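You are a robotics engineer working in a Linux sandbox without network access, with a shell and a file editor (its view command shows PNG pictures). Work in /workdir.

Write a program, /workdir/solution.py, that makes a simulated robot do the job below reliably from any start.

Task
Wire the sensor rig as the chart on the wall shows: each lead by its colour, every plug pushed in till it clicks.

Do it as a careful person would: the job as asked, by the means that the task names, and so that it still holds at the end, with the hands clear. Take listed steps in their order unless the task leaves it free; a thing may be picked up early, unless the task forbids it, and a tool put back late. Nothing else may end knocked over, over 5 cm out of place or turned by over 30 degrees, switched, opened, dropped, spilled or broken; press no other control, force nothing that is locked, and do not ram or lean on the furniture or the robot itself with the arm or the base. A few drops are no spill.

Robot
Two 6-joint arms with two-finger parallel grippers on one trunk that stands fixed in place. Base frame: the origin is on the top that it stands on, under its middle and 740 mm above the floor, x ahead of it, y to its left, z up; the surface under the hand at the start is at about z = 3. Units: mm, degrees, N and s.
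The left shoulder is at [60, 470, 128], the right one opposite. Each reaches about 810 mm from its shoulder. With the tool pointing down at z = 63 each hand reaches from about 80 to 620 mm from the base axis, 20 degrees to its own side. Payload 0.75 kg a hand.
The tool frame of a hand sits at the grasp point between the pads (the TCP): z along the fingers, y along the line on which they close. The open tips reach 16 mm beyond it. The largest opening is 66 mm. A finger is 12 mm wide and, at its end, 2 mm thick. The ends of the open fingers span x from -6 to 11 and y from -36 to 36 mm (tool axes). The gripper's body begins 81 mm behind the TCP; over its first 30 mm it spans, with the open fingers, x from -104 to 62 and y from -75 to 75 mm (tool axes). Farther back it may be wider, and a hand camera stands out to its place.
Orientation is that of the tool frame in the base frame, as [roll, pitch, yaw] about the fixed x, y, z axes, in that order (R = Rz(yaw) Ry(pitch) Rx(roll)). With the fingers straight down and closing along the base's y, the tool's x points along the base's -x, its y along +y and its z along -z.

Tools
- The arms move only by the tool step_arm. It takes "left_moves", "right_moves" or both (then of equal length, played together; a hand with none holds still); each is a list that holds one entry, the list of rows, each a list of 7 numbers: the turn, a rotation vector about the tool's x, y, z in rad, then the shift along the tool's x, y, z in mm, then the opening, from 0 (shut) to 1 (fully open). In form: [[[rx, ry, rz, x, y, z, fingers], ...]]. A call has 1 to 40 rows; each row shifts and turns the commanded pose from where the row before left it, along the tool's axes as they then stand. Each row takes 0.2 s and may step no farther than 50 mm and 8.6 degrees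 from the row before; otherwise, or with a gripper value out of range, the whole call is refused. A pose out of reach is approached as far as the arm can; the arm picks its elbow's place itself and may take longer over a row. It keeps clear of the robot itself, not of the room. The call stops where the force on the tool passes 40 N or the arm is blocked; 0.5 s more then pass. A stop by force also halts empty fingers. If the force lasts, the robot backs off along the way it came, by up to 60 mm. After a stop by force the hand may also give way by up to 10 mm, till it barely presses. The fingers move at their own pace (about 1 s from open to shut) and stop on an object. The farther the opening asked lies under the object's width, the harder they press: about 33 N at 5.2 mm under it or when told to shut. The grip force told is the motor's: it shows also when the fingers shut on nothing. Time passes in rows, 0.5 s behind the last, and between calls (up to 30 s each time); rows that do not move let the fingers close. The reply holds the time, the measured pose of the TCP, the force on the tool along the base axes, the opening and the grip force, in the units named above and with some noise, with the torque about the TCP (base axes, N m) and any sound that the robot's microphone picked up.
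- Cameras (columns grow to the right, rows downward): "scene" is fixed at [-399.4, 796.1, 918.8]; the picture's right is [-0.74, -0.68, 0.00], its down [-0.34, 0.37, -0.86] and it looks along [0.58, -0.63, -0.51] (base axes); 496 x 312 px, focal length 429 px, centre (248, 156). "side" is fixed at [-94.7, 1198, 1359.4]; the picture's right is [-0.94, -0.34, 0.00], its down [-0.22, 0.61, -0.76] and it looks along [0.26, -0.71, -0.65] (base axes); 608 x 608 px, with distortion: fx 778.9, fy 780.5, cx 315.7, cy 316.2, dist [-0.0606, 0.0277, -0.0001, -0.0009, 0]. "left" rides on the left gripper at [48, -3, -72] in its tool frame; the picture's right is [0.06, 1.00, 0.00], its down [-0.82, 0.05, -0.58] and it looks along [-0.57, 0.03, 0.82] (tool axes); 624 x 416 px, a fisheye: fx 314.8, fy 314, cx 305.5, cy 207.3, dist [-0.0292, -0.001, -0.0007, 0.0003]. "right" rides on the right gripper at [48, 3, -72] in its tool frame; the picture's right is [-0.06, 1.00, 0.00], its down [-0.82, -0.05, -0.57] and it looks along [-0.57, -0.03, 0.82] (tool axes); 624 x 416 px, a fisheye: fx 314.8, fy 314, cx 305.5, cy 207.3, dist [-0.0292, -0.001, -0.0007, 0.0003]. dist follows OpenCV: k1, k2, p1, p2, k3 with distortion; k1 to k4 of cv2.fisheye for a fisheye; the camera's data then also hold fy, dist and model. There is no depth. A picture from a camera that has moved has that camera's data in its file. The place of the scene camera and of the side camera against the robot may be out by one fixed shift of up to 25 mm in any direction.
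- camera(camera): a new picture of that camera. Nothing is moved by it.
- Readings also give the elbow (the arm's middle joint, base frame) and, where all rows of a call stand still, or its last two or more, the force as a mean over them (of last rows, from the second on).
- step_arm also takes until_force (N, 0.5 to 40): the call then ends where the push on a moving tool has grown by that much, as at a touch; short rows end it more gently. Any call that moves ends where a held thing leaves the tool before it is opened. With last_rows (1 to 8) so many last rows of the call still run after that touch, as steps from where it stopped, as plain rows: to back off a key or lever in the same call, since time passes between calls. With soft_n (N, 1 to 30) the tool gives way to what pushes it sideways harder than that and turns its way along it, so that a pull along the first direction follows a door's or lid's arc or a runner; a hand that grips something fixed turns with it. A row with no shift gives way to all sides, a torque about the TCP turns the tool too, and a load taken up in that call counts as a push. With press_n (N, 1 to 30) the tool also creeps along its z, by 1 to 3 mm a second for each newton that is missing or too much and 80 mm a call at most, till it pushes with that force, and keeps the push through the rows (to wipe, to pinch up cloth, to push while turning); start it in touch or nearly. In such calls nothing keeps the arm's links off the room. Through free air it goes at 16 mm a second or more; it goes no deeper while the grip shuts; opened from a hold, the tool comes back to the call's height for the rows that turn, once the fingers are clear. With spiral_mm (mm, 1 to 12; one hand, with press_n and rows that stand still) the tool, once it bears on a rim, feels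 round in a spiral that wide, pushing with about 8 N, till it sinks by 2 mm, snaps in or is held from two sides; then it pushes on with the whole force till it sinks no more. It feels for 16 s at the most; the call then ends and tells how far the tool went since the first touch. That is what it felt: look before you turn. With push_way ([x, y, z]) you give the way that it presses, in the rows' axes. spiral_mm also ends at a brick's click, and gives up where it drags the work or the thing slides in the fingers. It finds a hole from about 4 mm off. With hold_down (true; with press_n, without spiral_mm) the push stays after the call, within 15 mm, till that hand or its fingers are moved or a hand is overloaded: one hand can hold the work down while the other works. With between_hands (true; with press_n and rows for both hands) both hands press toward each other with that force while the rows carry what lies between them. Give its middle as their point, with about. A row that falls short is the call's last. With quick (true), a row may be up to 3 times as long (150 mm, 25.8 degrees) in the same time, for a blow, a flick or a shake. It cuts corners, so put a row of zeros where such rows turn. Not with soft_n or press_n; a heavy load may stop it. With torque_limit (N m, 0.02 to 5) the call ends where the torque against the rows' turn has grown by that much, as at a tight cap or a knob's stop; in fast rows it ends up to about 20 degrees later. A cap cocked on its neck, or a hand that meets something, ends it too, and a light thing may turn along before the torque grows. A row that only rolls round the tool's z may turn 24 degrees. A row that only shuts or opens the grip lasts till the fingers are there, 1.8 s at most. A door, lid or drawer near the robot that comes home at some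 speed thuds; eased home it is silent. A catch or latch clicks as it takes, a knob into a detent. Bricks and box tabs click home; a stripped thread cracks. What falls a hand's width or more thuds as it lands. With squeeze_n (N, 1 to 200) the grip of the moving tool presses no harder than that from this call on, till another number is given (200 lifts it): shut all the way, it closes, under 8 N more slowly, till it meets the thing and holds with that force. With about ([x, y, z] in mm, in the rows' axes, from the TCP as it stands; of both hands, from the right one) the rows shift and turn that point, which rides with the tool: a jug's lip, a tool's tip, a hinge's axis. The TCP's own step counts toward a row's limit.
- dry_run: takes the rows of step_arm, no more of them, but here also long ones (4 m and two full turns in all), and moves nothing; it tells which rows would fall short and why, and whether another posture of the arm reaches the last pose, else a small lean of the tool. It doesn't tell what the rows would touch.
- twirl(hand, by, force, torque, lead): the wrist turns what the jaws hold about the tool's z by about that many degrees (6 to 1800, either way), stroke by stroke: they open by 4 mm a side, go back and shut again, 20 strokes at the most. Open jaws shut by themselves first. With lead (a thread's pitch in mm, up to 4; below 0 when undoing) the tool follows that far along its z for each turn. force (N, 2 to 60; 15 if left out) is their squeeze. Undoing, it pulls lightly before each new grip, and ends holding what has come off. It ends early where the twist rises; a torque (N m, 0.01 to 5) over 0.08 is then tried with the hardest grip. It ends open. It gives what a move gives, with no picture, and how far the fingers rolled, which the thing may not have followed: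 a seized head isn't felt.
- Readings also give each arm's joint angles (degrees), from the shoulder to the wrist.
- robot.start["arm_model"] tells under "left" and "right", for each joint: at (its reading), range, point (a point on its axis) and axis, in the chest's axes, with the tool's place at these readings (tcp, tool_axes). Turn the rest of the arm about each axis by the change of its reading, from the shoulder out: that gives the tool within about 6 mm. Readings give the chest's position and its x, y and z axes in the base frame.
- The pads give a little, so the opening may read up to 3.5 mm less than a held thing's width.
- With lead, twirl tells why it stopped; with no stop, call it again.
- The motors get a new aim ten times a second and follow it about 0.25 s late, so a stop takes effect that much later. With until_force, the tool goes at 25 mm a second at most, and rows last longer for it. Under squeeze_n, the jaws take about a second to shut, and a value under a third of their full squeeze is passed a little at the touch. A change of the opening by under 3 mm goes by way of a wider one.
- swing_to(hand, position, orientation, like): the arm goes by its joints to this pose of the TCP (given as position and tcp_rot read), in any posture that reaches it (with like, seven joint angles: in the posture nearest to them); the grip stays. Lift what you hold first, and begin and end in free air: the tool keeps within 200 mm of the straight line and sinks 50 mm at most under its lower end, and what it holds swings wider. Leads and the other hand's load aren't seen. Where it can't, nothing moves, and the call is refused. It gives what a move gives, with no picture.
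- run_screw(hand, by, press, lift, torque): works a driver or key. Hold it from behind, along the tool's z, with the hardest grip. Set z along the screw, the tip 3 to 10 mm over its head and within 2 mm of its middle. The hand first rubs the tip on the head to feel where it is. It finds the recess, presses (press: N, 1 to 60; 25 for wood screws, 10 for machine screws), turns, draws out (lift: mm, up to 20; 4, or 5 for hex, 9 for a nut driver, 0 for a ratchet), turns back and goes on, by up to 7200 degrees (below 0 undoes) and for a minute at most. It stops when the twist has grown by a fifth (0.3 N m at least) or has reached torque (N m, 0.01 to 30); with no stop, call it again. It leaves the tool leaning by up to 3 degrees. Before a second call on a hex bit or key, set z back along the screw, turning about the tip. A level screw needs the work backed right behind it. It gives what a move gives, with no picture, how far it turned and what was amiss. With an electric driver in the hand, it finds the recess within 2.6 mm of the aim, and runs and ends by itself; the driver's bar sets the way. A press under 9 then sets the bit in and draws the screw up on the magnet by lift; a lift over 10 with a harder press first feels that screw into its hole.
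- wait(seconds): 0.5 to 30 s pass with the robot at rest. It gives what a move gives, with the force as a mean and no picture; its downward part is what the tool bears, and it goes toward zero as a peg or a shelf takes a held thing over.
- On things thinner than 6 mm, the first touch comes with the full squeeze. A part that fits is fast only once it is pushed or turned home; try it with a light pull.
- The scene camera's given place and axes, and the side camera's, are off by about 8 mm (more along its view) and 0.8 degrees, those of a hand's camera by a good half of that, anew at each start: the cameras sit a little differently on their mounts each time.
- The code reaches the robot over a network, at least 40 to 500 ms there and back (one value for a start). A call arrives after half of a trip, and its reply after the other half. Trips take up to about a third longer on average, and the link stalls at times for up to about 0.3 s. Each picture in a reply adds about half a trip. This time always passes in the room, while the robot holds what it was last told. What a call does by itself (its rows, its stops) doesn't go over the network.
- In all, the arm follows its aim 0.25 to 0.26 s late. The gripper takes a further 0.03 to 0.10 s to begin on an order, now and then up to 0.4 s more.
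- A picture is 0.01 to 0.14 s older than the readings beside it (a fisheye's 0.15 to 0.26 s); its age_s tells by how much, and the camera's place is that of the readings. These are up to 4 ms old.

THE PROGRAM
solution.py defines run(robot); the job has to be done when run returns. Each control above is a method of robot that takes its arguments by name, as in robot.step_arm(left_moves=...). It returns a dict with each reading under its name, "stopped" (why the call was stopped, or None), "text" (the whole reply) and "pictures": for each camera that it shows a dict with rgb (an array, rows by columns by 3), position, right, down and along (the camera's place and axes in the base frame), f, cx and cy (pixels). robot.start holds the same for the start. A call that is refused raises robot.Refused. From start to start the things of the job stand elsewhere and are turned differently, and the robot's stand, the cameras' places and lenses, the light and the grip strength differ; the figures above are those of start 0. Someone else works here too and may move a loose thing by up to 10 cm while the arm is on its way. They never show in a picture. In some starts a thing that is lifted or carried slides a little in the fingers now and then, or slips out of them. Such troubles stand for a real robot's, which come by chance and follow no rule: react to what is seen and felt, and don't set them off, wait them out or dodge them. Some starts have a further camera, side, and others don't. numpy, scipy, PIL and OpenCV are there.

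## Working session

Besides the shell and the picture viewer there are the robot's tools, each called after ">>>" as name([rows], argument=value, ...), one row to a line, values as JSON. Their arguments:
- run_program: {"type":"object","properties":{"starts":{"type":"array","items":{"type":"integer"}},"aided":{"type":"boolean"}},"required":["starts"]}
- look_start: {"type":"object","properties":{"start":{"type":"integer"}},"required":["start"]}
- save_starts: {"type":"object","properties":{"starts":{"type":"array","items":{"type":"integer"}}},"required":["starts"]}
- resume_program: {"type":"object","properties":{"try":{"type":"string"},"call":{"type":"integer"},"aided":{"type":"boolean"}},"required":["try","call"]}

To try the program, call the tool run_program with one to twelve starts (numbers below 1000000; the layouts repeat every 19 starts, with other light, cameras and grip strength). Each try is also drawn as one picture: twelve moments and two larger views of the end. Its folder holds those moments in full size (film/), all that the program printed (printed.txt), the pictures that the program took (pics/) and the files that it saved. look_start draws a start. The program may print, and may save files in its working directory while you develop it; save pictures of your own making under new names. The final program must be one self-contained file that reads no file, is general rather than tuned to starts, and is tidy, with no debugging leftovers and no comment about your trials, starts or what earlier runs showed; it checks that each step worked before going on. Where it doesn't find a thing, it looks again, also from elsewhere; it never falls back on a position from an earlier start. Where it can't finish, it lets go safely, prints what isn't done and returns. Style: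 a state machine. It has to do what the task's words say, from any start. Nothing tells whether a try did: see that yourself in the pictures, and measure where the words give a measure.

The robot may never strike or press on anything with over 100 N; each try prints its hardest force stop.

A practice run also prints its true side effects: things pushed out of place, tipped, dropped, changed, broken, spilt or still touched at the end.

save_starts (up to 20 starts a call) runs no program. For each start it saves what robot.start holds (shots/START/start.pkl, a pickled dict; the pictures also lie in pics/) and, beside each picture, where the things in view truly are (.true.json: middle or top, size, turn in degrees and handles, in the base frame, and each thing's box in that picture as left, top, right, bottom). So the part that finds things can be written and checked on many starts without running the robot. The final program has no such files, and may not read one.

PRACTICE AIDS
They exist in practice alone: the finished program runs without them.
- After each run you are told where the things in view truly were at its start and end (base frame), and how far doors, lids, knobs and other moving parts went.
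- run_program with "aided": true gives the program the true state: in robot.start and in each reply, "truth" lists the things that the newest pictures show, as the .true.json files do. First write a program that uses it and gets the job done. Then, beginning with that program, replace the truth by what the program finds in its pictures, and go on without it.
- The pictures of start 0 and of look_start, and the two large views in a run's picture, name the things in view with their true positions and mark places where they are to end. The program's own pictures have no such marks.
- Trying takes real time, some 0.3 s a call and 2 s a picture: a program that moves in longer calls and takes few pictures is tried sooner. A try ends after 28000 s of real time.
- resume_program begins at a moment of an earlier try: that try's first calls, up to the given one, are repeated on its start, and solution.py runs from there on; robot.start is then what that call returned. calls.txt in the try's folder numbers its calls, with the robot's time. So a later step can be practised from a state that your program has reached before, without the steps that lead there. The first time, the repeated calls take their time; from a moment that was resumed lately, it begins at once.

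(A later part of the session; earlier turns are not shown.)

```bash
cd /workdir && cat src/10_geometry.py src/20_calibration.py
```

```text
"""Wires the sensor rig as the chart on the wall shows.

A hand camera finds the rig, and the rig's face then serves as a calibration target for the
arm and its camera. The chart is read by matching its words to the labels on the rig. Each
plug is then found, picked up, measured in the fingers, lined up with its socket and pushed home.

Unless said otherwise, places are in the rig's frame: the origin is on the bench under the
middle of the hub's face, x goes into the rig, y to the left and z up. Units: mm, N, radians.
"""
import copy
import itertools
from dataclasses import dataclass

import cv2
import numpy as np
from scipy import ndimage
from scipy.spatial.transform import Rotation

X, Y, Z = np.eye(3)
DEG = np.pi / 180

# The rig: where the search for it begins (base frame), and its face.
RIG_GUESS = (500, -200)
SOCKETS = np.array([[0, y, 53.0] for y in (240, 150, 67.5, 22.5, -22.5, -67.5, -150, -240)])
HUB_PORTS = (2, 3, 4, 5)
DEVICES = (0, 1, 6, 7)
HOLE_RADIUS, RING_INNER, RING_OUTER = 4.8, 7.6, 10.5
LABEL_BOTTOM, LABEL_TOP = 73.0, 93.0

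# A plug. Its place is the middle of the front rim of its coloured body.
HUES = {"blue": 220, "green": 135, "yellow": 54, "orange": 20}
PLUG_RADIUS, REAR_RADIUS = 7.45, 4.1
BODY_LENGTH, TAPER_LENGTH = 22.4, 10.5
NOSE_REACH = 22.0
SEATED_RIM = 11.5
GRIP_AT = -14.0
MAT_Z = 3.0
LYING_Z = MAT_Z + 7.5

# Corners of a finger in the tool frame; y counts outward from the finger's inner face.
TIP_NEAR, TIP_FAR = np.array([7.7, 0, 16.5]), np.array([-2.45, 0, 16.6])
FINGER_FAR, FINGER_NEAR = np.array([-9.25, 0, -25]), np.array([14.0, 9.3, -10])
TIP_THICKNESS = 1.3
FULL_GAP = 66.0


# ---------------------------------------------------------------- geometry

def unit(v):
    return v / np.linalg.norm(v, axis=-1, keepdims=True)


def turn(rotvec):
    return Rotation.from_rotvec(rotvec).as_matrix()


def rotvec_of(R):
    return Rotation.from_matrix(R).as_rotvec()


def nearest_rotation(M):
    u, _, vt = np.linalg.svd(M)
    return u @ vt


def axes_along(direction):
    """Axes with x along the direction and y level."""
    left = unit(np.cross(Z, direction))
    return np.column_stack([direction, left, np.cross(direction, left)])


def heading(direction):
    return float(np.arctan2(direction[1], direction[0]))


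def attitude(yaw, pitch, roll=0.0):
    """Tool axes with the fingers down, pitched forward, rolled about the heading and yawed."""
    return turn(yaw * Z) @ turn(roll * X) @ turn(-pitch * Y) @ np.diag([-1.0, 1.0, -1.0])


def grid(origin, across, down, width, height):
    return (origin + np.arange(width)[None, :, None] * across
            + np.arange(height)[:, None, None] * down)


@dataclass
class Pose:
    p: np.ndarray
    R: np.ndarray

    def __matmul__(self, other):
        return Pose(self.p + self.R @ other.p, self.R @ other.R)

    def inverse(self):
        return Pose(-self.R.T @ self.p, self.R.T)

    def apply(self, points):
        return points @ self.R.T + self.p

    def shifted(self, shift):
        return Pose(self.p + shift, self.R)

    def nudged(self, step):
        """Shifted by step[:3] and turned about its own origin by step[3:]."""
        return Pose(self.p + step[:3], turn(step[3:]) @ self.R)

    def step_to(self, other):
        return np.r_[other.p - self.p, rotvec_of(other.R @ self.R.T)]


class View:
    """A fisheye picture, white-balanced, with the pose of its camera."""

    def __init__(self, picture):
        self.focal = np.array([picture["f"], picture.get("fy", picture["f"])])
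        self.centre = np.array([picture["cx"], picture["cy"]])
        self.dist = np.asarray(picture["dist"], float)
        axes = np.column_stack([picture["right"], picture["down"], picture["along"]])
        self.reported = Pose(np.asarray(picture["position"], float), nearest_rotation(axes))
        self.pose = self.reported
        self.tool = None
        self.located = False
        rgb = np.asarray(picture["rgb"], np.float32)
        sample = rgb[::3, ::3].reshape(-1, 3)
        level = sample.mean(1)
        neutral = (level > 70) & (level < 235) & (np.ptp(sample, axis=1) < 0.3 * level)
        if neutral.sum() > 50:
            rgb = rgb / np.median(sample[neutral] / level[neutral, None], axis=0)
        self.rgb = rgb
        self.grey = rgb.mean(2)
        self._chroma = {}

    def chroma(self, colour):
        if colour not in self._chroma:
            self._chroma[colour] = chroma(self.rgb, colour)
        return self._chroma[colour]

    def _stretch(self, angle):
        a2, k = angle * angle, self.dist
        return 1 + a2 * (k[0] + a2 * (k[1] + a2 * (k[2] + a2 * k[3])))

    def project(self, points, pose=None):
        pose = pose or self.pose
        q = (points - pose.p) @ pose.R
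        radius = np.hypot(q[..., 0], q[..., 1]) + 1e-9
        angle = np.minimum(np.arctan2(radius, q[..., 2]), 1.5)
        return q[..., :2] * (angle * self._stretch(angle) / radius)[..., None] * self.focal + self.centre

    def rays(self, pixels):
        m = (pixels - self.centre) / self.focal
        radius = np.hypot(m[..., 0], m[..., 1]) + 1e-12
        angle = radius
        for _ in range(8):
            angle = radius / self._stretch(angle)
        own = np.concatenate([m * (np.sin(angle) / radius)[..., None], np.cos(angle)[..., None]], -1)
        return own @ self.pose.R.T

    def inside(self, pixels, margin=5):
        height, width = self.grey.shape
        in_lens = np.linalg.norm((pixels - self.centre) / self.focal, axis=-1) < 0.97
        return (in_lens & (pixels[..., 0] > margin) & (pixels[..., 0] < width - 1 - margin)
                & (pixels[..., 1] > margin) & (pixels[..., 1] < height - 1 - margin))

    def sample(self, image, points):
        """The image's values at a 2-d array of points in space."""
        pixels = self.project(points).astype(np.float32)
        return cv2.remap(image, pixels[..., 0], pixels[..., 1], cv2.INTER_LINEAR)

    def pose_jacobian(self, points, pose):
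        """The points' pixels and how they move when the camera's pose is nudged."""
        pixels = self.project(points, pose)
        steps = np.diag([0.05] * 3 + [1e-4] * 3)
        columns = [(self.project(points, pose.nudged(s)) - pixels) / s.sum() for s in steps]
        return pixels, np.stack(columns, -1)


def chroma(rgb, colour):
    """How strongly each pixel shows a lead's colour; greys and other hues give zero."""
    a = rgb[..., 0] - 0.5 * (rgb[..., 1] + rgb[..., 2])
    b = 0.866 * (rgb[..., 1] - rgb[..., 2])
    cos, sin = np.cos(HUES[colour] * DEG), np.sin(HUES[colour] * DEG)
    along, across = a * cos + b * sin, np.abs(b * cos - a * sin)
    return np.maximum(along - 2.5 * np.maximum(across - 0.2 * along - 3, 0), 0).astype(np.float32)


@dataclass
class Edges:
    pixels: np.ndarray
    normals: np.ndarray
    slope: np.ndarray
    before: np.ndarray
    after: np.ndarray

    def misses(self, pixels):
        return ((pixels - self.pixels) * self.normals).sum(-1)


def find_edges(view, image, points, tangents, outward, reach, rising):
    """Searches across an outline, up to reach mm each way, for the steepest step in the image.

    rising is +1 where the image grows brighter outward and -1 where it grows darker.
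    """
    start = view.project(points)
    along = unit(view.project(points + 0.1 * tangents) - start + 1e-9)
    normals = np.column_stack([along[:, 1], -along[:, 0]])
    scale = ((view.project(points + outward) - start) * normals).sum(1)
    normals *= np.where(scale < 0, -1, 1)[:, None]
    span = np.maximum(reach * np.abs(scale), 1.5)
    offsets = np.arange(-np.ceil(span.max()) - 3, np.ceil(span.max()) + 3.1, 0.5)
    line = (start[:, None] + normals[:, None] * offsets[None, :, None]).astype(np.float32)
    profile = cv2.remap(image, line[..., 0], line[..., 1], cv2.INTER_LINEAR, borderMode=cv2.BORDER_REPLICATE)
    slope = 2 * np.reshape(rising, (-1, 1)) * ndimage.gaussian_filter1d(profile, 1.5, axis=1, order=1)
    peak = (slope >= np.roll(slope, 1, 1)) & (slope > np.roll(slope, -1, 1))
    near = np.abs(offsets) <= span[:, None]
    merit = slope * peak * near * np.exp(-0.5 * (offsets / span[:, None]) ** 2)
    rows = np.arange(len(points))
    k = merit[:, 4:-4].argmax(1) + 4
    left, top, right = slope[rows, k - 1], slope[rows, k], slope[rows, k + 1]
    fine = np.clip(0.5 * (left - right) / np.minimum(left - 2 * top + right, -1e-6), -1, 1)
    pixels = start + normals * (offsets[k] + 0.5 * fine)[:, None]
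    valid = (merit[rows, k] > 0) & view.inside(pixels)
    return Edges(pixels, normals, top * valid, profile[rows, k - 4], profile[rows, k + 4])


def robust_weights(misses, usable, least=0.3):
    spread = max(least, 1.5 * np.median(np.abs(misses[usable])))
    return usable / (1 + 0.5 * (misses / spread) ** 2) ** 2 / spread ** 2


# ---------------------------------------------------------------- kinematics and calibration

class Chain:
    """An arm's kinematics in the base frame, as its motors read it."""

    def __init__(self, start, side):
        model = start["arm_model"][side]
        self.used = [i for i, axis in enumerate(model["axis"]) if np.linalg.norm(axis) > 0.5]
        chest = Pose(np.array(start["chest position"], float), np.array(start["chest axes"], float).T)
        self.home = np.radians(model["at"])[self.used]
        self.limits = np.radians(model["range"])[self.used]
        self.points = chest.apply(np.array(model["point"]))[self.used]
        self.axes = unit((np.array(model["axis"]) @ chest.R.T)[self.used])
        self.tool = chest @ Pose(np.array(model["tcp"], float), nearest_rotation(np.array(model["tool_axes"]).T))

    def links(self, q):
        """The tool's pose, and each joint's axis and a point on it."""
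        R, shift = np.eye(3), np.zeros(3)
        axes, points = np.empty((6, 3)), np.empty((6, 3))
        for j, joint in enumerate(turn(self.axes * (q - self.home)[:, None])):
            axes[j], points[j] = R @ self.axes[j], R @ self.points[j] + shift
            R = R @ joint
            shift = points[j] - R @ self.points[j]
        return Pose(shift, R) @ self.tool, axes, points

    def pose(self, q):
        return self.links(q)[0]

    def jacobian(self, q, point=None):
        pose, axes, points = self.links(q)
        return np.vstack([np.cross(axes, (pose.p if point is None else point) - points).T, axes.T])

    def solve(self, goal, q):
        """The joint angles near q that come closest to the goal, and the miss in mm."""
        scale = np.array([1, 1, 1, 200, 200, 200.0])
        for _ in range(40):
            miss = self.pose(q).step_to(goal) * scale
            if np.abs(miss).max() < 0.01:
                break
            J = self.jacobian(q) * scale[:, None]
            step = np.linalg.solve(J.T @ J + 25 * np.eye(6), J.T @ miss)
            q = np.clip(q + step / max(1, np.abs(step).max() / 0.4), *self.limits.T)
        return q, float(np.linalg.norm(miss))

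    def loads(self, q):
        """Rough torques (N m) that the arm's own weight puts on its joints."""
        pose, axes, points = self.links(q)
        masses = ((1, 0.8, 0.25 * points[1] + 0.75 * points[2]), (2, 0.75, 0.5 * (points[2] + points[4])),
                  (5, 0.9, pose.p - 115 * pose.R[:, 2]))
        torques = np.zeros(6)
        for last, mass, centre in masses:
            n = last + 1
            torques[:n] += mass * 9.8e-3 * (np.cross(centre - points[:n], -Z) * axes[:n]).sum(1)
        return torques


class Calibration:
    """Estimates where the rig stands and how each arm and camera differ from their readings.

    Unknowns: the rig's place and yaw in the base frame and, for each arm, the joints' offsets,
    the joints' flex under the arm's weight, the camera's shift and turn on its mount and the
    arm's shift and turn on its seat.
    """
    RIG_SPREAD = np.array([70, 150, 2, 8 * DEG])
    OFFSET_SPREAD = np.array([1.2, 1.2, 1.2, 3, 2, 3]) * DEG
    FLEX_SPREAD = np.array([1e-3, 0.15, 0.2, 0.3, 0.4, 1e-3]) * DEG
    MOUNT_SPREAD = np.r_[[5.0] * 3, [0.6 * DEG] * 3]
    SEAT_SPREAD = np.r_[[1.0] * 3, [0.5 * DEG] * 3]
    UNMODELLED = np.diag(np.r_[[0.6] * 3, [0.12 * DEG] * 3] ** 2)

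    def __init__(self, start):
        self.chains, self.mounts, self.first = {}, {}, {}
        for n, side in enumerate(("right", "left")):
            self.chains[side] = Chain(start, side)
            self.mounts[side] = read_pose(start, side).inverse() @ View(start["pictures"][side]).reported
            self.first[side] = 4 + 24 * n
        arm = np.r_[self.OFFSET_SPREAD, self.FLEX_SPREAD, self.MOUNT_SPREAD, self.SEAT_SPREAD]
        self.prior_weight = np.diag(np.r_[self.RIG_SPREAD, arm, arm] ** -2.0)
        self.prior = np.zeros(len(self.prior_weight))
        self.x = self.prior.copy()
        self.covariance = np.linalg.inv(self.prior_weight)
        self.sightings = []

    def assume_rig(self, x, y):
        self.sightings = []
        self.prior[:2] = x, y
        self.x = self.prior.copy()
        self.covariance = np.linalg.inv(self.prior_weight)

    @property
    def base(self):
        """The base frame, seen from the rig's."""
        return Pose(self.x[:3], turn(self.x[3] * Z)).inverse()

    def _part(self, side, part):
        return slice(self.first[side] + 6 * part, self.first[side] + 6 * part + 6)

    def _bend(self, side, q):
        return self.x[self._part(side, 0)] + self.x[self._part(side, 1)] * self.chains[side].loads(q)

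    def mount(self, side):
        return self.mounts[side].nudged(self.x[self._part(side, 2)])

    def seat(self, side):
        """The frame of an arm's readings, seen from the rig's."""
        foot = Pose(self.chains[side].points[0], np.eye(3))
        return self.base @ foot.nudged(self.x[self._part(side, 3)]) @ foot.inverse()

    def tool(self, side, q):
        """The tool's true pose at these readings."""
        return self.seat(side) @ self.chains[side].pose(q + self._bend(side, q))

    def joints(self, side, goal, q):
        """The readings near q that put the tool truly at the goal, and the miss in mm."""
        goal = self.seat(side).inverse() @ goal
        for _ in range(2):
            bent, miss = self.chains[side].solve(goal, q + self._bend(side, q))
            q = bent - self._bend(side, bent)
        return q, miss

    def camera(self, side, q):
        """The camera's true pose at these readings, and its derivative by the unknowns."""
        chain, base = self.chains[side], self.seat(side)
        bent = q + self._bend(side, q)
        tool = chain.pose(bent)
        camera = tool @ self.mount(side)
        A = np.zeros((6, len(self.x)))
        J = np.kron(np.eye(2), base.R) @ chain.jacobian(bent, camera.p)
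        A[:, self._part(side, 0)] = J
        A[:, self._part(side, 1)] = J * chain.loads(q)
        A[:, self._part(side, 2)] = np.kron(np.eye(2), base.R @ tool.R)
        swing = np.block([[np.eye(3), np.cross(camera.p - chain.points[0], np.eye(3))], [np.zeros((3, 3)), np.eye(3)]])
        A[:, self._part(side, 3)] = np.kron(np.eye(2), base.R) @ swing
        camera = base @ camera
        A[:3, :3] = -base.R
        A[:, 3] = -np.r_[np.cross(Z, camera.p), Z]
        return camera, A

    def expect(self, side, q):
        camera, A = self.camera(side, q)
        return camera, A @ self.covariance @ A.T + self.UNMODELLED

    def add_mount(self, side, step, weight):
        """Takes in the mount's error as measured from the fingers."""
        part = self._part(side, 2)
        self.prior[part] = self.x[part] = step
        self.prior_weight[part, part] = weight
        self.solve()

    def add_sighting(self, side, q, pose, weight):
        """Takes in a camera pose measured from the rig's face, which is too low to tell its pitch well."""
        swing = np.r_[np.cross(Y, pose.p - 65 * Z), Y] * 0.5 * DEG
        noise = self.UNMODELLED + np.outer(swing, swing)
        self.sightings.append((side, q, pose, weight @ np.linalg.inv(np.eye(6) + noise @ weight)))
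        self.solve()

    def solve(self):
        for _ in range(6):
            H, b = self.prior_weight.copy(), self.prior_weight @ (self.prior - self.x)
            for n, (side, q, pose, weight) in enumerate(self.sightings):
                camera, A = self.camera(side, q)
                miss = camera.step_to(pose)
                if 3 < n < len(self.sightings) - 1:
                    weight = weight / (1 + miss @ weight @ miss / 30)
                H += A.T @ weight @ A
                b += A.T @ weight @ miss
            self.covariance = np.linalg.inv(H)
            step = self.covariance @ b
            self.x = self.x + step
            if step @ H @ step < 20:
                break


def read_pose(reading, side):
    R = Rotation.from_euler("xyz", reading[side + "_tcp_rot"], degrees=True).as_matrix()
    return Pose(np.array(reading[side + "_position"], float), R)


def finger_outline(gap):
    """Points, tangents and outward directions on the fingertips' outline, in the tool frame."""
    points, tangents, outward = [], [], []
    for sign in (-1, 1):
        sides = ((TIP_NEAR, TIP_FAR, np.linspace(0.15, 0.85, 8), -Y),
                 (TIP_FAR, FINGER_FAR, np.linspace(0.05, 1, 16), -Y),
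                 (TIP_NEAR + TIP_THICKNESS * Y, FINGER_NEAR, np.linspace(0.1, 1, 12), X + 0.5 * Z))
        for a, b, shares, out in sides:
            mirror = np.array([1, sign, 1])
            points.append((a + shares[:, None] * (b - a) + 0.5 * gap * Y) * mirror)
            tangents.append(np.tile(unit(b - a) * mirror, (len(shares), 1)))
            outward.append(np.tile(unit(out) * mirror, (len(shares), 1)))
    return np.vstack(points), np.vstack(tangents), np.vstack(outward)


def measure_mount(views, nominal, gap):
    """The camera's error on its mount and the weight of it, from views of the open fingers."""
    view = copy.copy(views[0])
    image = np.max([v.grey for v in views], axis=0)
    points, tangents, outward = finger_outline(gap)
    sight = points - nominal.p
    across = unit(np.cross(tangents, sight))
    across *= np.sign((across * outward).sum(1))[:, None]
    shifts = np.array(list(itertools.product(np.arange(-15, 15.1, 1.25), repeat=3)))
    view.pose = nominal
    inner = view.sample(image, (points - across)[None] - shifts[:, None])
    outer = view.sample(image, (points + across)[None] - shifts[:, None])
    step = np.r_[shifts[np.clip((outer - inner) / (outer + inner + 10), -0.1, 0.3).mean(1).argmax()], np.zeros(3)]
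    prior = np.diag(Calibration.MOUNT_SPREAD ** -2.0)
    for reach in (2, 1.5, 1, 0.7):
        view.pose = nominal.nudged(step)
        edges = find_edges(view, image, points, tangents, across, reach, 1)
        usable = edges.slope > 4
        if usable.sum() < 40:
            return None
        pixels, J = view.pose_jacobian(points, view.pose)
        misses, J = edges.misses(pixels), np.einsum("na,nab->nb", edges.normals, J)
        weighted = J.T * robust_weights(misses, usable) / 8
        step = step - np.linalg.solve(weighted @ J + prior, weighted @ misses + prior @ step)
    if np.mean(usable & (np.abs(misses) < 0.8)) < 0.6:
        return None
    return step, weighted @ J + prior
```

```bash
cd /workdir && cat src/30_rig.py src/35_chart.py
```

```text
# ---------------------------------------------------------------- seeing the rig

def socket_candidates(view):
    """Pixels that look like a dark hole in a lighter ring on the rig's face, with their scores."""
    half_width, half_height = 480, 110
    corner = np.array([0, half_width, SOCKETS[0, 2] + half_height])
    face = view.sample(view.grey, grid(corner, -Y, -Z, 2 * half_width, 2 * half_height))
    response = np.zeros_like(face)
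    for scale in (0.72, 0.85, 1.0, 1.17, 1.37):
        size = int(11 * scale) + 1
        v, u = np.mgrid[-size:size + 1, -size:size + 1] / scale
        radius, angle = np.hypot(u, v), np.arctan2(v, u)
        ring = (radius > RING_INNER) & (radius < RING_OUTER - 0.5)
        masks = [radius < HOLE_RADIUS - 1.2] + [ring & (np.cos(angle - k * np.pi / 4) > 0.9) for k in range(8)]
        hole, *sectors = [cv2.filter2D(face, -1, (m / m.sum()).astype(np.float32)) for m in masks]
        dimmest = np.min(sectors, axis=0)
        response = np.maximum(response, (dimmest - hole) / (dimmest + hole + 20))
    response = cv2.GaussianBlur(response, (0, 0), 0.8)
    v, u = np.nonzero((response == ndimage.maximum_filter(response, 13)) & (response > 0.12))
    best = np.argsort(-response[v, u])[:24]
    v, u = v[best], u[best]
    return view.project(corner - np.outer(u, Y) - np.outer(v, Z)), response[v, u]


def match_sockets(view, covariance):
    """Pairs the row of sockets with the candidates: their count and the camera pose they give."""
    found, scores = socket_candidates(view)
    if len(found) < 2:
        return 0, view.pose
    root, noise = np.linalg.cholesky(covariance), 2.0
    expected, J = view.pose_jacobian(SOCKETS, view.pose)
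    J = J @ root / noise
    offsets = (found[None] - expected[:, None]) / noise

    def distances(x, spread):
        miss = offsets - (J @ x)[:, None]
        weight = np.linalg.inv(J @ spread @ J.transpose(0, 2, 1) + np.eye(2))
        return np.einsum("ika,iab,ikb->ik", miss, weight, miss)

    best_score, best = -np.inf, []
    for a, b in itertools.combinations(np.argwhere(distances(np.zeros(6), np.eye(6)) < 12), 2):
        if not 0 < b[0] - a[0] < 3 or a[1] == b[1]:
            continue
        pairs = np.array([a, b])
        while True:
            rows, misses = J[pairs[:, 0]].reshape(-1, 6), offsets[pairs[:, 0], pairs[:, 1]].ravel()
            spread = np.linalg.inv(rows.T @ rows + np.eye(6))
            x = spread @ rows.T @ misses
            cost = x @ x + np.sum((misses - rows @ x) ** 2)
            if cost > 60:
                break
            distance = distances(x, spread)
            more = np.array([(i, row.argmin()) for i, row in enumerate(distance) if row.min() < 9])
            if len(more) <= len(pairs):
                break
            pairs = more
        score = np.sum(5 + 6 * scores[pairs[:, 1]]) - 0.5 * cost
        if score > best_score:
            best_score, best = score, pairs
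    if len(best) == 0:
        return 0, view.pose
    x = np.zeros(6)
    for _ in range(5):
        pixels, J = view.pose_jacobian(SOCKETS[best[:, 0]], view.pose.nudged(root @ x))
        rows, misses = J.reshape(-1, 6) @ root, (found[best[:, 1]] - pixels).ravel()
        x = x + np.linalg.solve(rows.T @ rows + np.eye(6), rows.T @ misses - x)
    return len(best), view.pose.nudged(root @ x)


def face_outlines():
    """The edges on the rig's face: points, tangents, outward directions, outline numbers, kinds.

    Kinds: 0 a label's edge, 1 a hole, 2 a ring's inner edge, 3 a ring's outer edge.
    """
    outlines = []
    for y, half in [(SOCKETS[i, 1], 30.0) for i in DEVICES] + [(0.0, 92.0)]:
        along = np.arange(-half + 2, half - 1, 2.0)[:, None]
        up = np.arange(LABEL_BOTTOM + 2.5, LABEL_TOP - 2, 2.0)[:, None]
        for z, out in ((LABEL_BOTTOM, -Z), (LABEL_TOP, Z)):
            outlines.append(((y + along) * Y + z * Z, Y, out, 0))
        for sign in (-1, 1):
            outlines.append(((y + sign * half) * Y + up * Z, Z, sign * Y, 0))
    angles = np.arange(24)[:, None] * np.pi / 12
    radial = np.cos(angles) * Y + np.sin(angles) * Z
    for socket in SOCKETS:
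        for kind, radius in ((1, HOLE_RADIUS), (2, RING_INNER), (3, RING_OUTER)):
            outlines.append((socket + radius * radial, np.cross(X, radial), radial, kind))
    columns = [(p, np.broadcast_to(t, p.shape), np.broadcast_to(o, p.shape), np.full(len(p), n), np.full(len(p), kind))
               for n, (p, t, o, kind) in enumerate(outlines)]
    return [np.concatenate(column) for column in zip(*columns)]


FACE_OUTLINES = face_outlines()


def hidden_by_fingers(view, points, gap):
    """Which points lie behind the fingers or at their edges."""
    to_tool = view.tool.inverse()
    eye, points = to_tool.apply(view.pose.p), to_tool.apply(points)
    sight = points - eye
    hidden = np.zeros(len(points), bool)
    for x in (TIP_FAR[0] - 4, TIP_NEAR[0] + 2):
        share = (x - eye[0]) / np.minimum(sight[:, 0], -1e-6)
        hit = eye + share[:, None] * sight
        height = TIP_NEAR[2] + 1.5 - hit[:, 2]
        aside = np.abs(hit[:, 1]) - 0.5 * gap
        beside_blade = (aside > 2.5 + 0.45 * height) & (hit[:, 2] > FINGER_NEAR[2] + 3)
        hidden |= (share < 1) & (height > 0) & (aside > -1) & ~beside_blade
    return hidden


def face_shift(view, points, outward, outline, kind):
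    """The shift along the face that lays its outlines best on the picture."""
    steps = np.arange(-4.8, 4.9, 0.6)
    shifts = np.array([y * Y + z * Z for y in steps for z in steps])
    inner, outer = [view.sample(view.grey, (points + 0.8 * s * outward)[None] + shifts[:, None]) for s in (-1, 1)]
    contrast = np.clip((outer - inner) / (outer + inner + 20), -0.3, 0.3)
    score = -0.1 * np.linalg.norm(shifts, axis=1)
    for number in np.unique(outline):
        total = contrast[:, outline == number].sum(1)
        score += {0: -total, 1: total}.get(kind[outline == number][0], np.abs(total))
    return shifts[score.argmax()]


def fit_face(view, covariance, gap, filled):
    """Refines the camera's pose on the face's edges; gives the pose they ask for and its weight.

    The edges' apparent positions are biased by blur, so one bias for each kind is fitted as well.
    """
    expected = view.pose
    points = FACE_OUTLINES[0]
    keep = view.inside(view.project(points)) & ~hidden_by_fingers(view, points, gap)
    for socket in filled:
        keep &= (FACE_OUTLINES[4] == 0) | (np.linalg.norm(points - SOCKETS[socket], axis=1) > 12)
    if keep.sum() < 20:
        return None
    points, tangents, outward, outline, kind = [column[keep] for column in FACE_OUTLINES]
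    shift = face_shift(view, points, outward, outline, kind)
    view.pose = expected.shifted(-shift)
    prior = np.linalg.inv(covariance + np.outer(np.r_[shift, 0, 0, 0], np.r_[shift, 0, 0, 0]))
    ring_sign = np.where(kind == 2, 1, -1)
    biases = np.eye(4)[kind]
    bias_prior = np.diag(np.r_[np.zeros(6), np.array([0.25, 0.6, 0.6, 0.6]) ** -2.0])
    bias = np.zeros(4)
    for reach in (1.8, 1.3, 1.0, 0.8):
        bright, dark = [find_edges(view, view.grey, points, tangents, outward, reach, s * ring_sign) for s in (1, -1)]
        votes = np.bincount(outline, bright.slope - dark.slope)[outline]
        rising = np.where(kind == 0, -1, np.where(kind == 1, 1, ring_sign * np.where(votes >= 0, 1, -1)))
        edges = find_edges(view, view.grey, points, tangents, outward, reach, rising)
        usable = edges.slope > 3
        if usable.sum() < 20:
            view.pose = expected
            return None
        for _ in range(2):
            pixels, J = view.pose_jacobian(points, view.pose)
            J = np.hstack([np.einsum("na,nab->nb", edges.normals, J), biases])
            misses = edges.misses(pixels) + biases @ bias
            weighted = J.T * robust_weights(misses, usable) * np.minimum(edges.slope / 12, 1) ** 2 / 5
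            H, b = weighted @ J + bias_prior, weighted @ misses + bias_prior @ np.r_[np.zeros(6), bias]
            H[:6, :6] += prior
            b[:6] += prior @ expected.step_to(view.pose)
            step = -np.linalg.solve(H, b)
            view.pose, bias = view.pose.nudged(step[:6]), bias + step[6:]
    good = usable & (np.abs(misses) < 0.8)
    if good.sum() < max(20, 0.5 * usable.sum()):
        view.pose = expected
        return None
    weight = H[:6, :6] - prior - H[:6, 6:] @ np.linalg.solve(H[6:, 6:], H[6:, :6])
    pull = np.linalg.solve(weight + 0.01 * prior, prior @ expected.step_to(view.pose))
    return view.pose.nudged(pull), weight


# ---------------------------------------------------------------- reading the chart

WALL_X = 150.0


def lettering(ink):
    """Crops an image to its ink and scales it to a common size and contrast; None if it is blank."""
    paper, full = np.percentile(ink, [30, 98])
    if full - paper < 15:
        return None
    rows, columns = np.nonzero(ink > 0.5 * (paper + full))
    crop = ink[rows.min():rows.max() + 1, columns.min():columns.max() + 1]
    patch = cv2.GaussianBlur(cv2.resize(crop, (48, 16), interpolation=cv2.INTER_AREA), (0, 0), 0.8).ravel()
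    return unit(patch - patch.mean() + 1e-6)


def read_labels(view, gap):
    """The lettering over each socket whose label the view shows whole."""
    labels = {}
    for socket, centre in enumerate(SOCKETS):
        half = 12 if socket in HUB_PORTS else 29
        corner = np.array([0, centre[1] + half, LABEL_TOP - 2])
        points = grid(corner, -0.25 * Y, -0.25 * Z, 8 * half, int(4 * (LABEL_TOP - LABEL_BOTTOM - 4)))
        probes = points[::9, ::9].reshape(-1, 3)
        if view.inside(view.project(probes)).all() and not hidden_by_fingers(view, probes, gap).any():
            letters = lettering(-view.sample(view.grey, points))
            if letters is not None:
                labels[socket] = letters
    return labels


def chart_line(wall, colour):
    """The row and the end columns of a lead's line on the chart."""
    strength = chroma(wall, colour)
    regions, _ = ndimage.label(strength > np.maximum(18, 0.3 * wall.mean(2)))
    lines = [((rows.start + rows.stop) // 2, columns.start, columns.stop) for rows, columns in ndimage.find_objects(regions)
             if columns.stop - columns.start > max(100, 5 * (rows.stop - rows.start))]
    return lines[0] if len(lines) == 1 else None


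def chart_box(grey, boxes, row, column):
    """The inside of the dark box at a pixel, if that is a whole box."""
    if not 0 <= column < boxes.shape[1] or not boxes[row, column]:
        return None
    box = boxes == boxes[row, column]
    rows, columns = ndimage.find_objects(box.astype(int))[0]
    inside = grey[rows.start + 6:rows.stop - 6, columns.start + 6:columns.stop - 6]
    return inside if box[rows, columns].mean() > 0.85 and 1.5 < inside.shape[1] / max(len(inside), 1) < 5 else None


def last_word(ink):
    """The part of a line of text behind its widest space."""
    inked = np.flatnonzero((ink > np.percentile(ink, [30, 98]).mean()).any(0))
    space = np.diff(inked).argmax()
    return ink[:, (inked[space] + inked[space + 1]) // 2:]


def read_rows(view):
    """For each colour on the chart, the lettering of its hub port's number and of its device."""
    wall = view.sample(view.rgb, grid(np.array([WALL_X, 330, 560]), -0.6 * Y, -0.6 * Z, 1100, 720))
    grey = wall.mean(2)
    rows = {}
    for colour in HUES:
        line = chart_line(wall, colour)
        if line is None:
            return None
        row, left, right = line
        paper = np.median(grey[row + 12:row + 24, left:right])
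        dark = (grey < 0.55 * paper) & (np.ptp(wall, axis=2) < 0.15 * paper)
        boxes, _ = ndimage.label(ndimage.binary_fill_holes(dark))
        port, device = chart_box(grey, boxes, row, left - 20), chart_box(grey, boxes, row, right + 20)
        if port is None or device is None or lettering(port) is None:
            return None
        rows[colour] = lettering(last_word(port)), lettering(device)
        if any(letters is None for letters in rows[colour]):
            return None
    return rows


def match_lettering(words, sockets, labels):
    """The socket that each word names, or None if that is in doubt."""
    likeness = np.array([[max([word @ label for label in labels[s]], default=0) for s in sockets] for word in words])
    rows = np.arange(len(words))
    second, best = sorted(itertools.permutations(rows), key=lambda order: likeness[rows, order].sum())[-2:]
    if likeness[rows, best].min() < 0.5 or likeness[rows, best].sum() < likeness[rows, second].sum() + 0.2:
        return None
    return [sockets[i] for i in best]


def read_wiring(view, labels):
    """The colour that the chart gives each socket, or None if the view does not tell."""
    rows = read_rows(view)
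    if rows is None:
        return None
    wiring = {}
    for words, sockets in zip(zip(*rows.values()), (HUB_PORTS, DEVICES)):
        named = match_lettering(words, sockets, labels)
        if named is None:
            return None
        wiring.update(zip(named, rows))
    return wiring
```

```bash
cd /workdir && cat src/40_plugs.py src/50_arm.py
```

```text
# ---------------------------------------------------------------- seeing the plugs

@dataclass
class Plug:
    """A plug's pose has x along the plug towards its nose. fit is the share of its outline seen."""
    colour: str
    pose: Pose
    fit: float = 0.0
    blur: float = 0.0
    shrink: float = 0.0

    def point(self, along):
        return self.pose.p + along * self.pose.R[:, 0]


def body_rims():
    angles = np.arange(48) * np.pi / 24
    rims = ((0, PLUG_RADIUS), (-BODY_LENGTH, PLUG_RADIUS), (-BODY_LENGTH - TAPER_LENGTH, REAR_RADIUS))
    return np.vstack([np.column_stack([np.full(48, x), r * np.cos(angles), r * np.sin(angles)]) for x, r in rims])


BODY_RIMS = body_rims()


def plug_outline(pose, eye, count=72):
    """Points, tangents and outward directions of the coloured body's outline, in the plug's frame."""
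    sight = BODY_RIMS - pose.inverse().apply(eye)
    ahead = unit(sight.mean(0))
    right = unit(np.cross(ahead, X + 1e-3 * Z))
    plane = np.array([right, np.cross(ahead, right)])
    flat = sight @ plane.T / (sight @ ahead)[:, None]
    corners = cv2.convexHull((1000 * flat).astype(np.float32), returnPoints=False).ravel()
    following = np.roll(corners, -1)
    sides = flat[following] - flat[corners]
    lengths = np.linalg.norm(sides, axis=1)
    ends = np.r_[0, np.cumsum(lengths)]
    at = (np.arange(count) + 0.5) / count * ends[-1]
    k = np.searchsorted(ends, at) - 1
    share = ((at - ends[k]) / lengths[k])[:, None]
    along = unit(sides[k])
    out = np.column_stack([along[:, 1], -along[:, 0]])
    out *= np.sign(((flat[corners[k]] - flat.mean(0)) * out).sum(1))[:, None]
    return BODY_RIMS[corners[k]] * (1 - share) + BODY_RIMS[following[k]] * share, along @ plane, out @ plane


def outline_contrast(view, colour, pose):
    """How well a plug at this pose matches the picture, from about 0 to 1."""
    points, _, outward = plug_outline(pose, view.pose.p, 36)
    inner, outer = view.sample(view.chroma(colour), pose.apply(np.stack([points - 2 * outward, points + 2 * outward])))
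    level = max(np.percentile(inner, 60), 15)
    return float(np.mean(np.minimum(inner / level, 1) - np.minimum(outer / level, 1)))


def fit_plug(view, colour, expected, spread, shrink=(0.47, 0.15)):
    """Fits a plug's outline. spread: how far it may be off along its x, y, z and in pitch and yaw.

    shrink: by how many pixels shading is expected to draw the outline in, and that figure's spread.
    """
    middle = Pose(-15 * X, np.eye(3))

    def pose_at(x):
        return expected @ middle @ Pose(x[:3], turn(np.r_[0, x[3:5]])) @ middle.inverse()

    x, prior = np.zeros(6), np.diag(np.r_[spread, shrink[1]] ** -2.0)
    steps = np.diag([0.05, 0.05, 0.05, 1e-3, 1e-3])
    for reach in (4, 3, 2, 1.3, 1, 0.8):
        pose = pose_at(x)
        points, tangents, outward = plug_outline(pose, view.pose.p)
        edges = find_edges(view, view.chroma(colour), pose.apply(points), tangents @ pose.R.T,
                           outward @ pose.R.T, reach, -1)
        usable = (edges.slope > 1.5) & (edges.before > 8) & (edges.after < 0.65 * edges.before)
        if usable.sum() < 20:
            return Plug(colour, pose)
        for _ in range(2):
            misses = edges.misses(view.project(pose_at(x).apply(points)))
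            J = np.column_stack([(edges.misses(view.project(pose_at(x[:5] + s).apply(points))) - misses) / s.sum()
                                 for s in steps] + [-np.ones(len(points))])
            misses = misses - shrink[0] - x[5]
            weighted = J.T * robust_weights(misses, usable, 0.35) / 4
            x = x - np.linalg.solve(weighted @ J + prior, weighted @ misses + prior @ x)
    fit = np.mean(usable & (np.abs(misses) < 1))
    return Plug(colour, pose_at(x), fit, np.sqrt(np.mean(np.minimum(misses[usable] ** 2, 1))), shrink[0] + x[5])


LYING_SPREAD = (15, 15, 1.5, 0.05, 0.5)


def find_plugs(view, colours, filled=()):
    """The loose plugs of these colours that a view shows lying in front of the rig."""
    height, width = view.grey.shape
    pixels = np.stack(np.meshgrid(np.arange(width), np.arange(height)), -1).astype(float)
    rays = view.rays(pixels)
    distance = (LYING_Z - view.pose.p[2]) / np.minimum(rays[..., 2], -1e-3)
    places = view.pose.p + rays * distance[..., None]
    searched = (distance < 650) & (places[..., 0] < -3) & (np.abs(places[..., 1]) < 420) & view.inside(pixels, 2)
    radius = PLUG_RADIUS * view.focal[0] / distance
    plugs = []
    for colour in colours:
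        coloured = (view.chroma(colour) > np.maximum(12, 0.3 * view.grey)).astype(np.uint8)
        thickness = cv2.distanceTransform(coloured, cv2.DIST_L2, 5) / radius
        labels, count = ndimage.label(searched & (thickness > 0.68))
        for label in range(1, count + 1):
            core = labels == label
            middle = places[core].mean(0)
            if thickness[core].max() > 1.7 or np.linalg.norm(places[core] - middle, axis=1).max() > 35:
                continue
            sight = unit(middle - view.pose.p)
            if any(np.linalg.norm(np.cross(SOCKETS[s] - 28 * X - view.pose.p, sight)) < 12 for s in filled):
                continue
            guesses = [Pose(middle + ahead * R[:, 0], R) for ahead in (10, 14)
                       for R in turn(np.outer(np.arange(0, 360, 15) * DEG, Z))]
            scores = np.array([outline_contrast(view, colour, guess) for guess in guesses])
            best = guesses[scores.argmax()]
            reverse = [score - 2 * (guess.R[:, 0] @ best.R[:, 0] > 0) for guess, score in zip(guesses, scores)]
            fits = [fit_plug(view, colour, guess, LYING_SPREAD) for guess in (best, guesses[np.argmax(reverse)])]
            plug = max(fits, key=lambda fit: plug_merit(view, fit))
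            if plug.fit > 0.65 and plug.blur < 0.45 and all(np.linalg.norm(plug.point(-15) - p.point(-15)) > 10 for p in plugs):
                plugs.append(plug)
    return plugs


def plug_merit(view, plug):
    """Rates a fit: a close outline, with the lead behind the body and bare metal ahead of it."""
    behind = BODY_LENGTH + TAPER_LENGTH
    probes = np.array([[plug.point(s) for s in stations]
                       for stations in ((6, 8, 10), (-8, -14, -20), (-behind - 3, -behind - 5, -behind - 7))])
    ahead, body, lead = view.sample(view.chroma(plug.colour), probes).mean(1)
    return plug.fit - plug.blur + 0.4 * np.clip((lead - ahead) / (body + 1), -1, 1)


def find_held(view, colour, hold):
    """The plug in the fingers, which may have slid or tipped from the hold; None if it does not show."""
    middle = Pose(GRIP_AT * X, np.eye(3))
    guesses = [view.tool @ hold @ middle @ Pose(np.array([along, 0, up]), turn(tip * DEG * Y)) @ middle.inverse()
               for along in range(-12, 13, 4) for up in (-6, -3, 0, 3, 6) for tip in range(-30, 31, 15)]
    best = max(guesses, key=lambda guess: outline_contrast(view, colour, guess))
    fits = [fit_plug(view, colour, guess, (5, 1.5, 5, 0.2, 0.06)) for guess in (view.tool @ hold, best)]
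    plug = fits[1] if fits[1].fit - fits[1].blur > fits[0].fit - fits[0].blur + 0.05 else fits[0]
    return plug if plug.fit > 0.6 else None


def find_in_socket(view, colour, socket):
    """The plug that sticks in a socket, however deep; None if none shows."""
    guesses = [Pose(SOCKETS[socket] - (SEATED_RIM + proud) * X, np.eye(3)) for proud in (0, 3, 6, 9)]
    best = max(guesses, key=lambda guess: outline_contrast(view, colour, guess))
    plug = fit_plug(view, colour, best, (4, 1, 0.7, 0.04, 0.04))
    return plug if plug.fit > 0.55 else None


def leads_at(view, points):
    """Which of a 2-d array of points the view shows in a lead's colour."""
    strength = np.max([view.sample(view.chroma(colour), points) for colour in HUES], axis=0)
    return strength > np.maximum(12, 0.3 * view.sample(view.grey, points))


# ---------------------------------------------------------------- moving an arm

class Setback(Exception):
    """A step did not work out, but may be tried again."""


class Arm:
    """Moves an arm to true poses, making up for its calibration and its soft, sticky joints."""
    HALF_BAND = np.array([0.17, 0.85, 0.5, 0.15, 0.2, 0.2]) * DEG
    STIFFNESS = np.array([75, 160, 237, 70, 70, 20]) * 1000.0
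    LONGEST_REACH = 585.0

    def __init__(self, robot, side, calibration):
        self.robot, self.side, self.calibration = robot, side, calibration
        self.chain = calibration.chains[side]
        self.opening = 1.0
        self.calibrated = False
        self.clicked = False
        self._read(robot.start)
        self._forget_command()

    def _read(self, reply):
        self.reply = reply
        self.gap = reply[self.side + "_finger_gap"]
        self.clicked |= any(sound in str(reply.get("heard")) for sound in ("snap", "click"))
        guess = np.radians(reply[self.side + "_joint angles"])[self.chain.used]
        self.q = self.chain.solve(read_pose(reply, self.side), guess)[0]

    def _forget_command(self):
        """slack: where each joint stands in its dead band. leaning: the joints' wind-up in a push."""
        self.target, self.slack, self.leaning = self.q, np.zeros(6), np.zeros(6)

    @property
    def pose(self):
        return self.calibration.tool(self.side, self.q)

    @property
    def force(self):
        return self.calibration.base.R @ self.reply[self.side + "_wrist_force"]

    @property
    def holding(self):
        return self.opening == 0 and self.gap > 3

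    def strain(self, goal):
        """Zero for an easy pose, more near full stretch or with a straight wrist, inf out of reach."""
        q, miss = self.calibration.joints(self.side, goal, self.chain.home)
        points = self.chain.links(q)[2]
        reach = np.linalg.norm(points[4] - points[1])
        if miss > 1 or reach > self.LONGEST_REACH:
            return np.inf
        return max(0, reach - self.LONGEST_REACH + 25) / 25 + max(0, 15 - abs(q[4]) / DEG) / 4

    def joints(self, goal, near):
        q, miss = self.calibration.joints(self.side, goal, near)
        if miss > 2:
            raise Setback("a pose is out of reach")
        return q

    def row(self, command, step):
        return [*map(float, command.R.T @ step[3:]), *map(float, command.R.T @ step[:3]), self.opening]

    def send(self, rows, rest):
        rows = rows + [[0.0] * 6 + [self.opening]] * rest
        for first in range(0, len(rows), 40):
            try:
                self._read(self.robot.step_arm(**{self.side + "_moves": [rows[first:first + 40]]}))
            except self.robot.Refused as refusal:
                raise Setback(f"a move was refused: {refusal}") from None
            if self.reply["stopped"]:
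                self._forget_command()
                raise Setback(self.reply["stopped"])

    def path_through(self, goals, stride):
        """Joint angles along straight lines through the goals, slowing down at the end."""
        path, pose, q = [], self.pose, self.q
        for goal in goals:
            step = pose.step_to(goal)
            count = int(max(np.linalg.norm(step[:3]) / stride, np.linalg.norm(step[3:]) / (7 * DEG))) + 1
            shares = np.arange(1, count + 1) / count
            if goal is goals[-1]:
                shares = np.r_[shares[:-1], 1 - 0.25 / count, 1]
            for share in shares:
                q = self.joints(pose.nudged(share * step), q)
                path.append(q)
            pose = goal
        return path

    def move(self, *goals, stride=35):
        """Runs through the goals; a joint that turns back gets its dead band added."""
        rows, q, slack = [], self.q, self.slack
        command = self.chain.pose(q + slack * self.HALF_BAND)
        for target in self.path_through(goals, stride):
            slack, q = np.clip(slack + (target - q) / (0.03 * DEG), -1, 1), target
            step = command.step_to(self.chain.pose(q + slack * self.HALF_BAND))
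            parts = int(max(np.linalg.norm(step[:3]) / 48, np.linalg.norm(step[3:]) / (8.3 * DEG))) + 1
            for _ in range(parts):
                rows.append(self.row(command, step / parts))
                command = command.nudged(step / parts)
        self.send(rows, 2)
        self.target, self.slack = q, slack

    def edge(self, goal, gain=0.5):
        """A small step on to the goal that also makes up a share of the last step's miss."""
        offset = self.slack * self.HALF_BAND
        last = self.chain.pose(self.target + offset)
        command = last.nudged(gain * last.step_to(self.chain.pose(self.q + offset)))
        self.target = self.joints(goal, self.q)
        self.send([self.row(command, command.step_to(self.chain.pose(self.target + offset)))], 1)

    def lean(self, force, steer):
        """Winds the joints up to push with a force, and nudges the tool by steer."""
        to_base = self.calibration.base.R.T
        J = self.chain.jacobian(self.q)
        leaning = J[:3].T @ (to_base @ force) / self.STIFFNESS
        step = J @ (leaning - self.leaning) + np.kron(np.eye(2), to_base) @ steer
        self.leaning = leaning
        parts = int(np.linalg.norm(step[:3]) / 10) + 1
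        self.send([self.row(self.chain.pose(self.q), step / parts)] * parts, 2)

    def relax(self):
        if self.leaning.any():
            self.lean(np.zeros(3), np.zeros(6))
            self._forget_command()

    def set_gap(self, gap):
        self.opening = float(gap / FULL_GAP)
        self.send([], 4)

    def look(self, filled=(), match=0):
        """A picture with its true pose. With match, at least so many sockets must be recognised."""
        view = View(self.robot.camera(camera=self.side)["pictures"][self.side])
        calibration = self.calibration
        self.q = self.chain.solve(view.reported @ calibration.mounts[self.side].inverse(), self.q)[0]
        locate(view, calibration, self.side, self.q, self.gap, filled, match)
        return view


def locate(view, calibration, side, q, gap, filled=(), match=0):
    """Sets a view's true pose from the rig's face, if that shows, and improves the calibration."""
    to_tool = calibration.mount(side).inverse()
    expected, covariance = calibration.expect(side, q)
    view.pose = expected
    view.tool = expected @ to_tool
    if match:
        count, pose = match_sockets(view, covariance)
        if count < match:
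            return
        view.pose, view.tool = pose, pose @ to_tool
    sighting = fit_face(view, covariance, gap, filled)
    if sighting is None:
        view.pose = expected
    else:
        calibration.add_sighting(side, q, *sighting)
        view.located = True
    view.tool = view.pose @ calibration.mount(side).inverse()
```

```bash
cd /workdir && cat src/60_planning.py
```

```text
# ---------------------------------------------------------------- planning

PITCH = 32 * DEG
GRASP_GAP = 26.0
CARRY_Z = 76.0


def hand_points():
    """Points on the fingers, the gripper's body and its two cameras, in the tool frame."""
    sections = ((16.5, -2.5, 7.7, 1.5), (-10, -7, 14, 9.5), (-38, -12, 21, 35), (-70, -17, 28, 42))
    fingers = [(x, sign * (0.5 * GRASP_GAP + y), z) for z, far, near, thickness in sections
               for x in (far, near) for y in (0, thickness) for sign in (-1, 1)]
    blocks = (((-30, 30), (-75, -25, 25, 75), (-81, -140)), ((-104, -60), (-25, 25), (-81, -130)),
              ((35, 62), (-15, 15), (-60, -95)))
    return np.array(fingers + [point for block in blocks for point in itertools.product(*block)], float)


HAND_POINTS = hand_points()


def collides(tool, filled):
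    """Whether the hand would touch the bench, the rig, the wall or a plug that is in."""
    x, y, z = tool.apply(HAND_POINTS).T
    hit = (z < MAT_Z + 10) & (HAND_POINTS[:, 2] < -20) | (x > WALL_X - 15)
    hit |= (np.abs(y) < 285) & (x > -4) & (z < 102)
    hit |= (np.abs(np.abs(y) - 195) < 80) & (x > 12) & (z < 176)
    for socket in filled:
        hit |= (x > -48) & (np.hypot(y - SOCKETS[socket, 1], z - SOCKETS[socket, 2]) < 11)
    return bool(hit.any())


def can_come_down(tool, filled):
    """Whether the hand gets there from above, without turning its back on the rig."""
    return tool.R[1, 1] > np.cos(110 * DEG) and not any(collides(tool.shifted(h * Z), filled) for h in range(0, 61, 12))


def levelled(hold):
    """The same hold with the round plug's y axis along the line on which the fingers close."""
    return Pose(hold.p, hold.R @ turn(np.arctan(hold.R[1, 2] / hold.R[1, 1]) * X))


def make_hold(pitch, roll=0.0, backward=False, along=GRIP_AT, depth=6.0):
    """A plug's pose in the tool frame, with the fingertips reaching depth mm past its axis."""
    R = attitude(0, pitch)
    tip = np.array([-5, 0, 0.45 * GRASP_GAP * abs(np.sin(roll)) - depth])
    tool = Pose(along * X, turn(np.pi * backward * Z) @ turn(roll * X)) @ Pose(tip - R @ TIP_NEAR, R)
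    return tool.inverse()


def grasp_pose(plug_pose, hold):
    """The tool's pose for a hold, kept off the mat."""
    tool = plug_pose @ hold.inverse()
    lowest = tool.apply(HAND_POINTS)[:, 2].min()
    return tool.shifted(max(0, MAT_Z + 1.2 - lowest) * Z)


def plug_at_socket(socket, distance, R):
    """A plug's pose with its nose that far in front of a socket."""
    return Pose(SOCKETS[socket] - distance * X - NOSE_REACH * R[:, 0], R)


def plan_insertion(arm, hold, socket, filled):
    """The cost and the plug's axes for the best way to push it in with this hold."""
    best = np.inf, None
    for roll in sorted(range(-35, 36, 7), key=abs):
        cost = abs(roll) / 14
        if cost >= best[0]:
            break
        R = turn(roll * DEG * X)
        tool = plug_at_socket(socket, SEATED_RIM - NOSE_REACH, R) @ hold.inverse()
        if tool.R[0, 0] < 0 and not collides(tool, filled):
            best = min(best, (cost + arm.strain(tool), R), key=lambda option: option[0])
    return best


@dataclass
class Grasp:
    arm: Arm
    pitch: float
    roll: float
    backward: bool
    cost: float

    def hold(self, **options):
        return make_hold(self.pitch, self.roll, self.backward, **options)


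RELAY_COST = 12.0


def plan_grasp(arms, plug, socket, filled):
    """The best way to take a plug: one that serves to push it in, else one to lay it down anew."""
    options = [Grasp(arm, pitch * DEG, roll * DEG, backward,
                     abs(pitch - PITCH / DEG) / 6 + abs(roll) / 4 + 8 * (not arm.calibrated) + RELAY_COST * backward)
               for arm in arms for pitch in (32, 27, 22, 37, 42, 10, 0, -15) for roll in (0, -7, 7, -14, 14)
               for backward in (False, True)]
    best = None
    for grasp in sorted(options, key=lambda option: option.cost):
        if best and grasp.cost >= best.cost:
            break
        tool = grasp_pose(plug.pose, grasp.hold())
        if not can_come_down(tool, filled):
            continue
        grasp.cost += grasp.arm.strain(tool)
        if np.isfinite(grasp.cost) and not grasp.backward:
            grasp.cost += min(RELAY_COST, plan_insertion(grasp.arm, levelled(grasp.hold()), socket, filled)[0])
        if grasp.cost < (best.cost if best else np.inf):
            best = grasp
    return best


def clutter(view, plug_pose, along, gap):
    """The share of the ground that the closing fingers sweep on which leads lie."""
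    sideways = np.linspace(10, 0.5 * gap + 3, 4)
    points = np.array([[(along + x, sign * y, -4.5) for x in range(-8, 9, 2)] for y in sideways for sign in (-1, 1)])
    return float(leads_at(view, plug_pose.apply(points)).mean())


def task_cost(view, plug, socket, plugs, open_sockets):
    """Favours free plugs, leads that do not cross themselves and sockets with no plug below them."""
    y = SOCKETS[socket, 1]
    others = [other for other in plugs if other is not plug]
    covered = sum(np.exp(-((other.pose.p[1] - y) / 28) ** 2) * (1 if other.pose.p[0] > -130 else 0.5) for other in others)
    crossed = any((other.pose.p[1] - plug.pose.p[1]) * (SOCKETS[mate, 1] - y) < 0
                  for other in others if other.colour == plug.colour for mate in open_sockets if mate != socket)
    return 8 * covered + 5 * crossed + 10 * clutter(view, plug.pose, GRIP_AT, 34) + abs(plug.pose.p[1] - y) / 200


def plan_lay_down(arm, hold, socket, filled, view):
    """A free place on the mat where the held plug can be laid so that it is easy to take again."""
    now = arm.pose @ hold
    options = []
    for x, y, yaw in itertools.product((-90, -120, -150), range(-220, 221, 20), range(-90, 91, 30)):
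        pose = Pose(np.array([x, y, LYING_Z]), turn(yaw * DEG * Z))
        around = np.array([[(u, v, -4.5) for u in range(-35, 21, 5)] for v in range(-21, 22, 3)])
        crowding = leads_at(view, pose.apply(around)).mean()
        under_lead = any(abs(y - SOCKETS[s, 1]) < 25 for s in filled)
        distance = np.linalg.norm(pose.p - now.p) + 0.5 * abs(y - SOCKETS[socket, 1])
        options.append((30 * crowding + 2 * under_lead + abs(yaw) / 20 + distance / 80 + 3 * (y > 190), pose))
    for _, pose in sorted(options, key=lambda option: option[0]):
        tool = grasp_pose(pose, hold)
        if can_come_down(tool, filled) and np.isfinite(arm.strain(tool)):
            return tool
    return None
```

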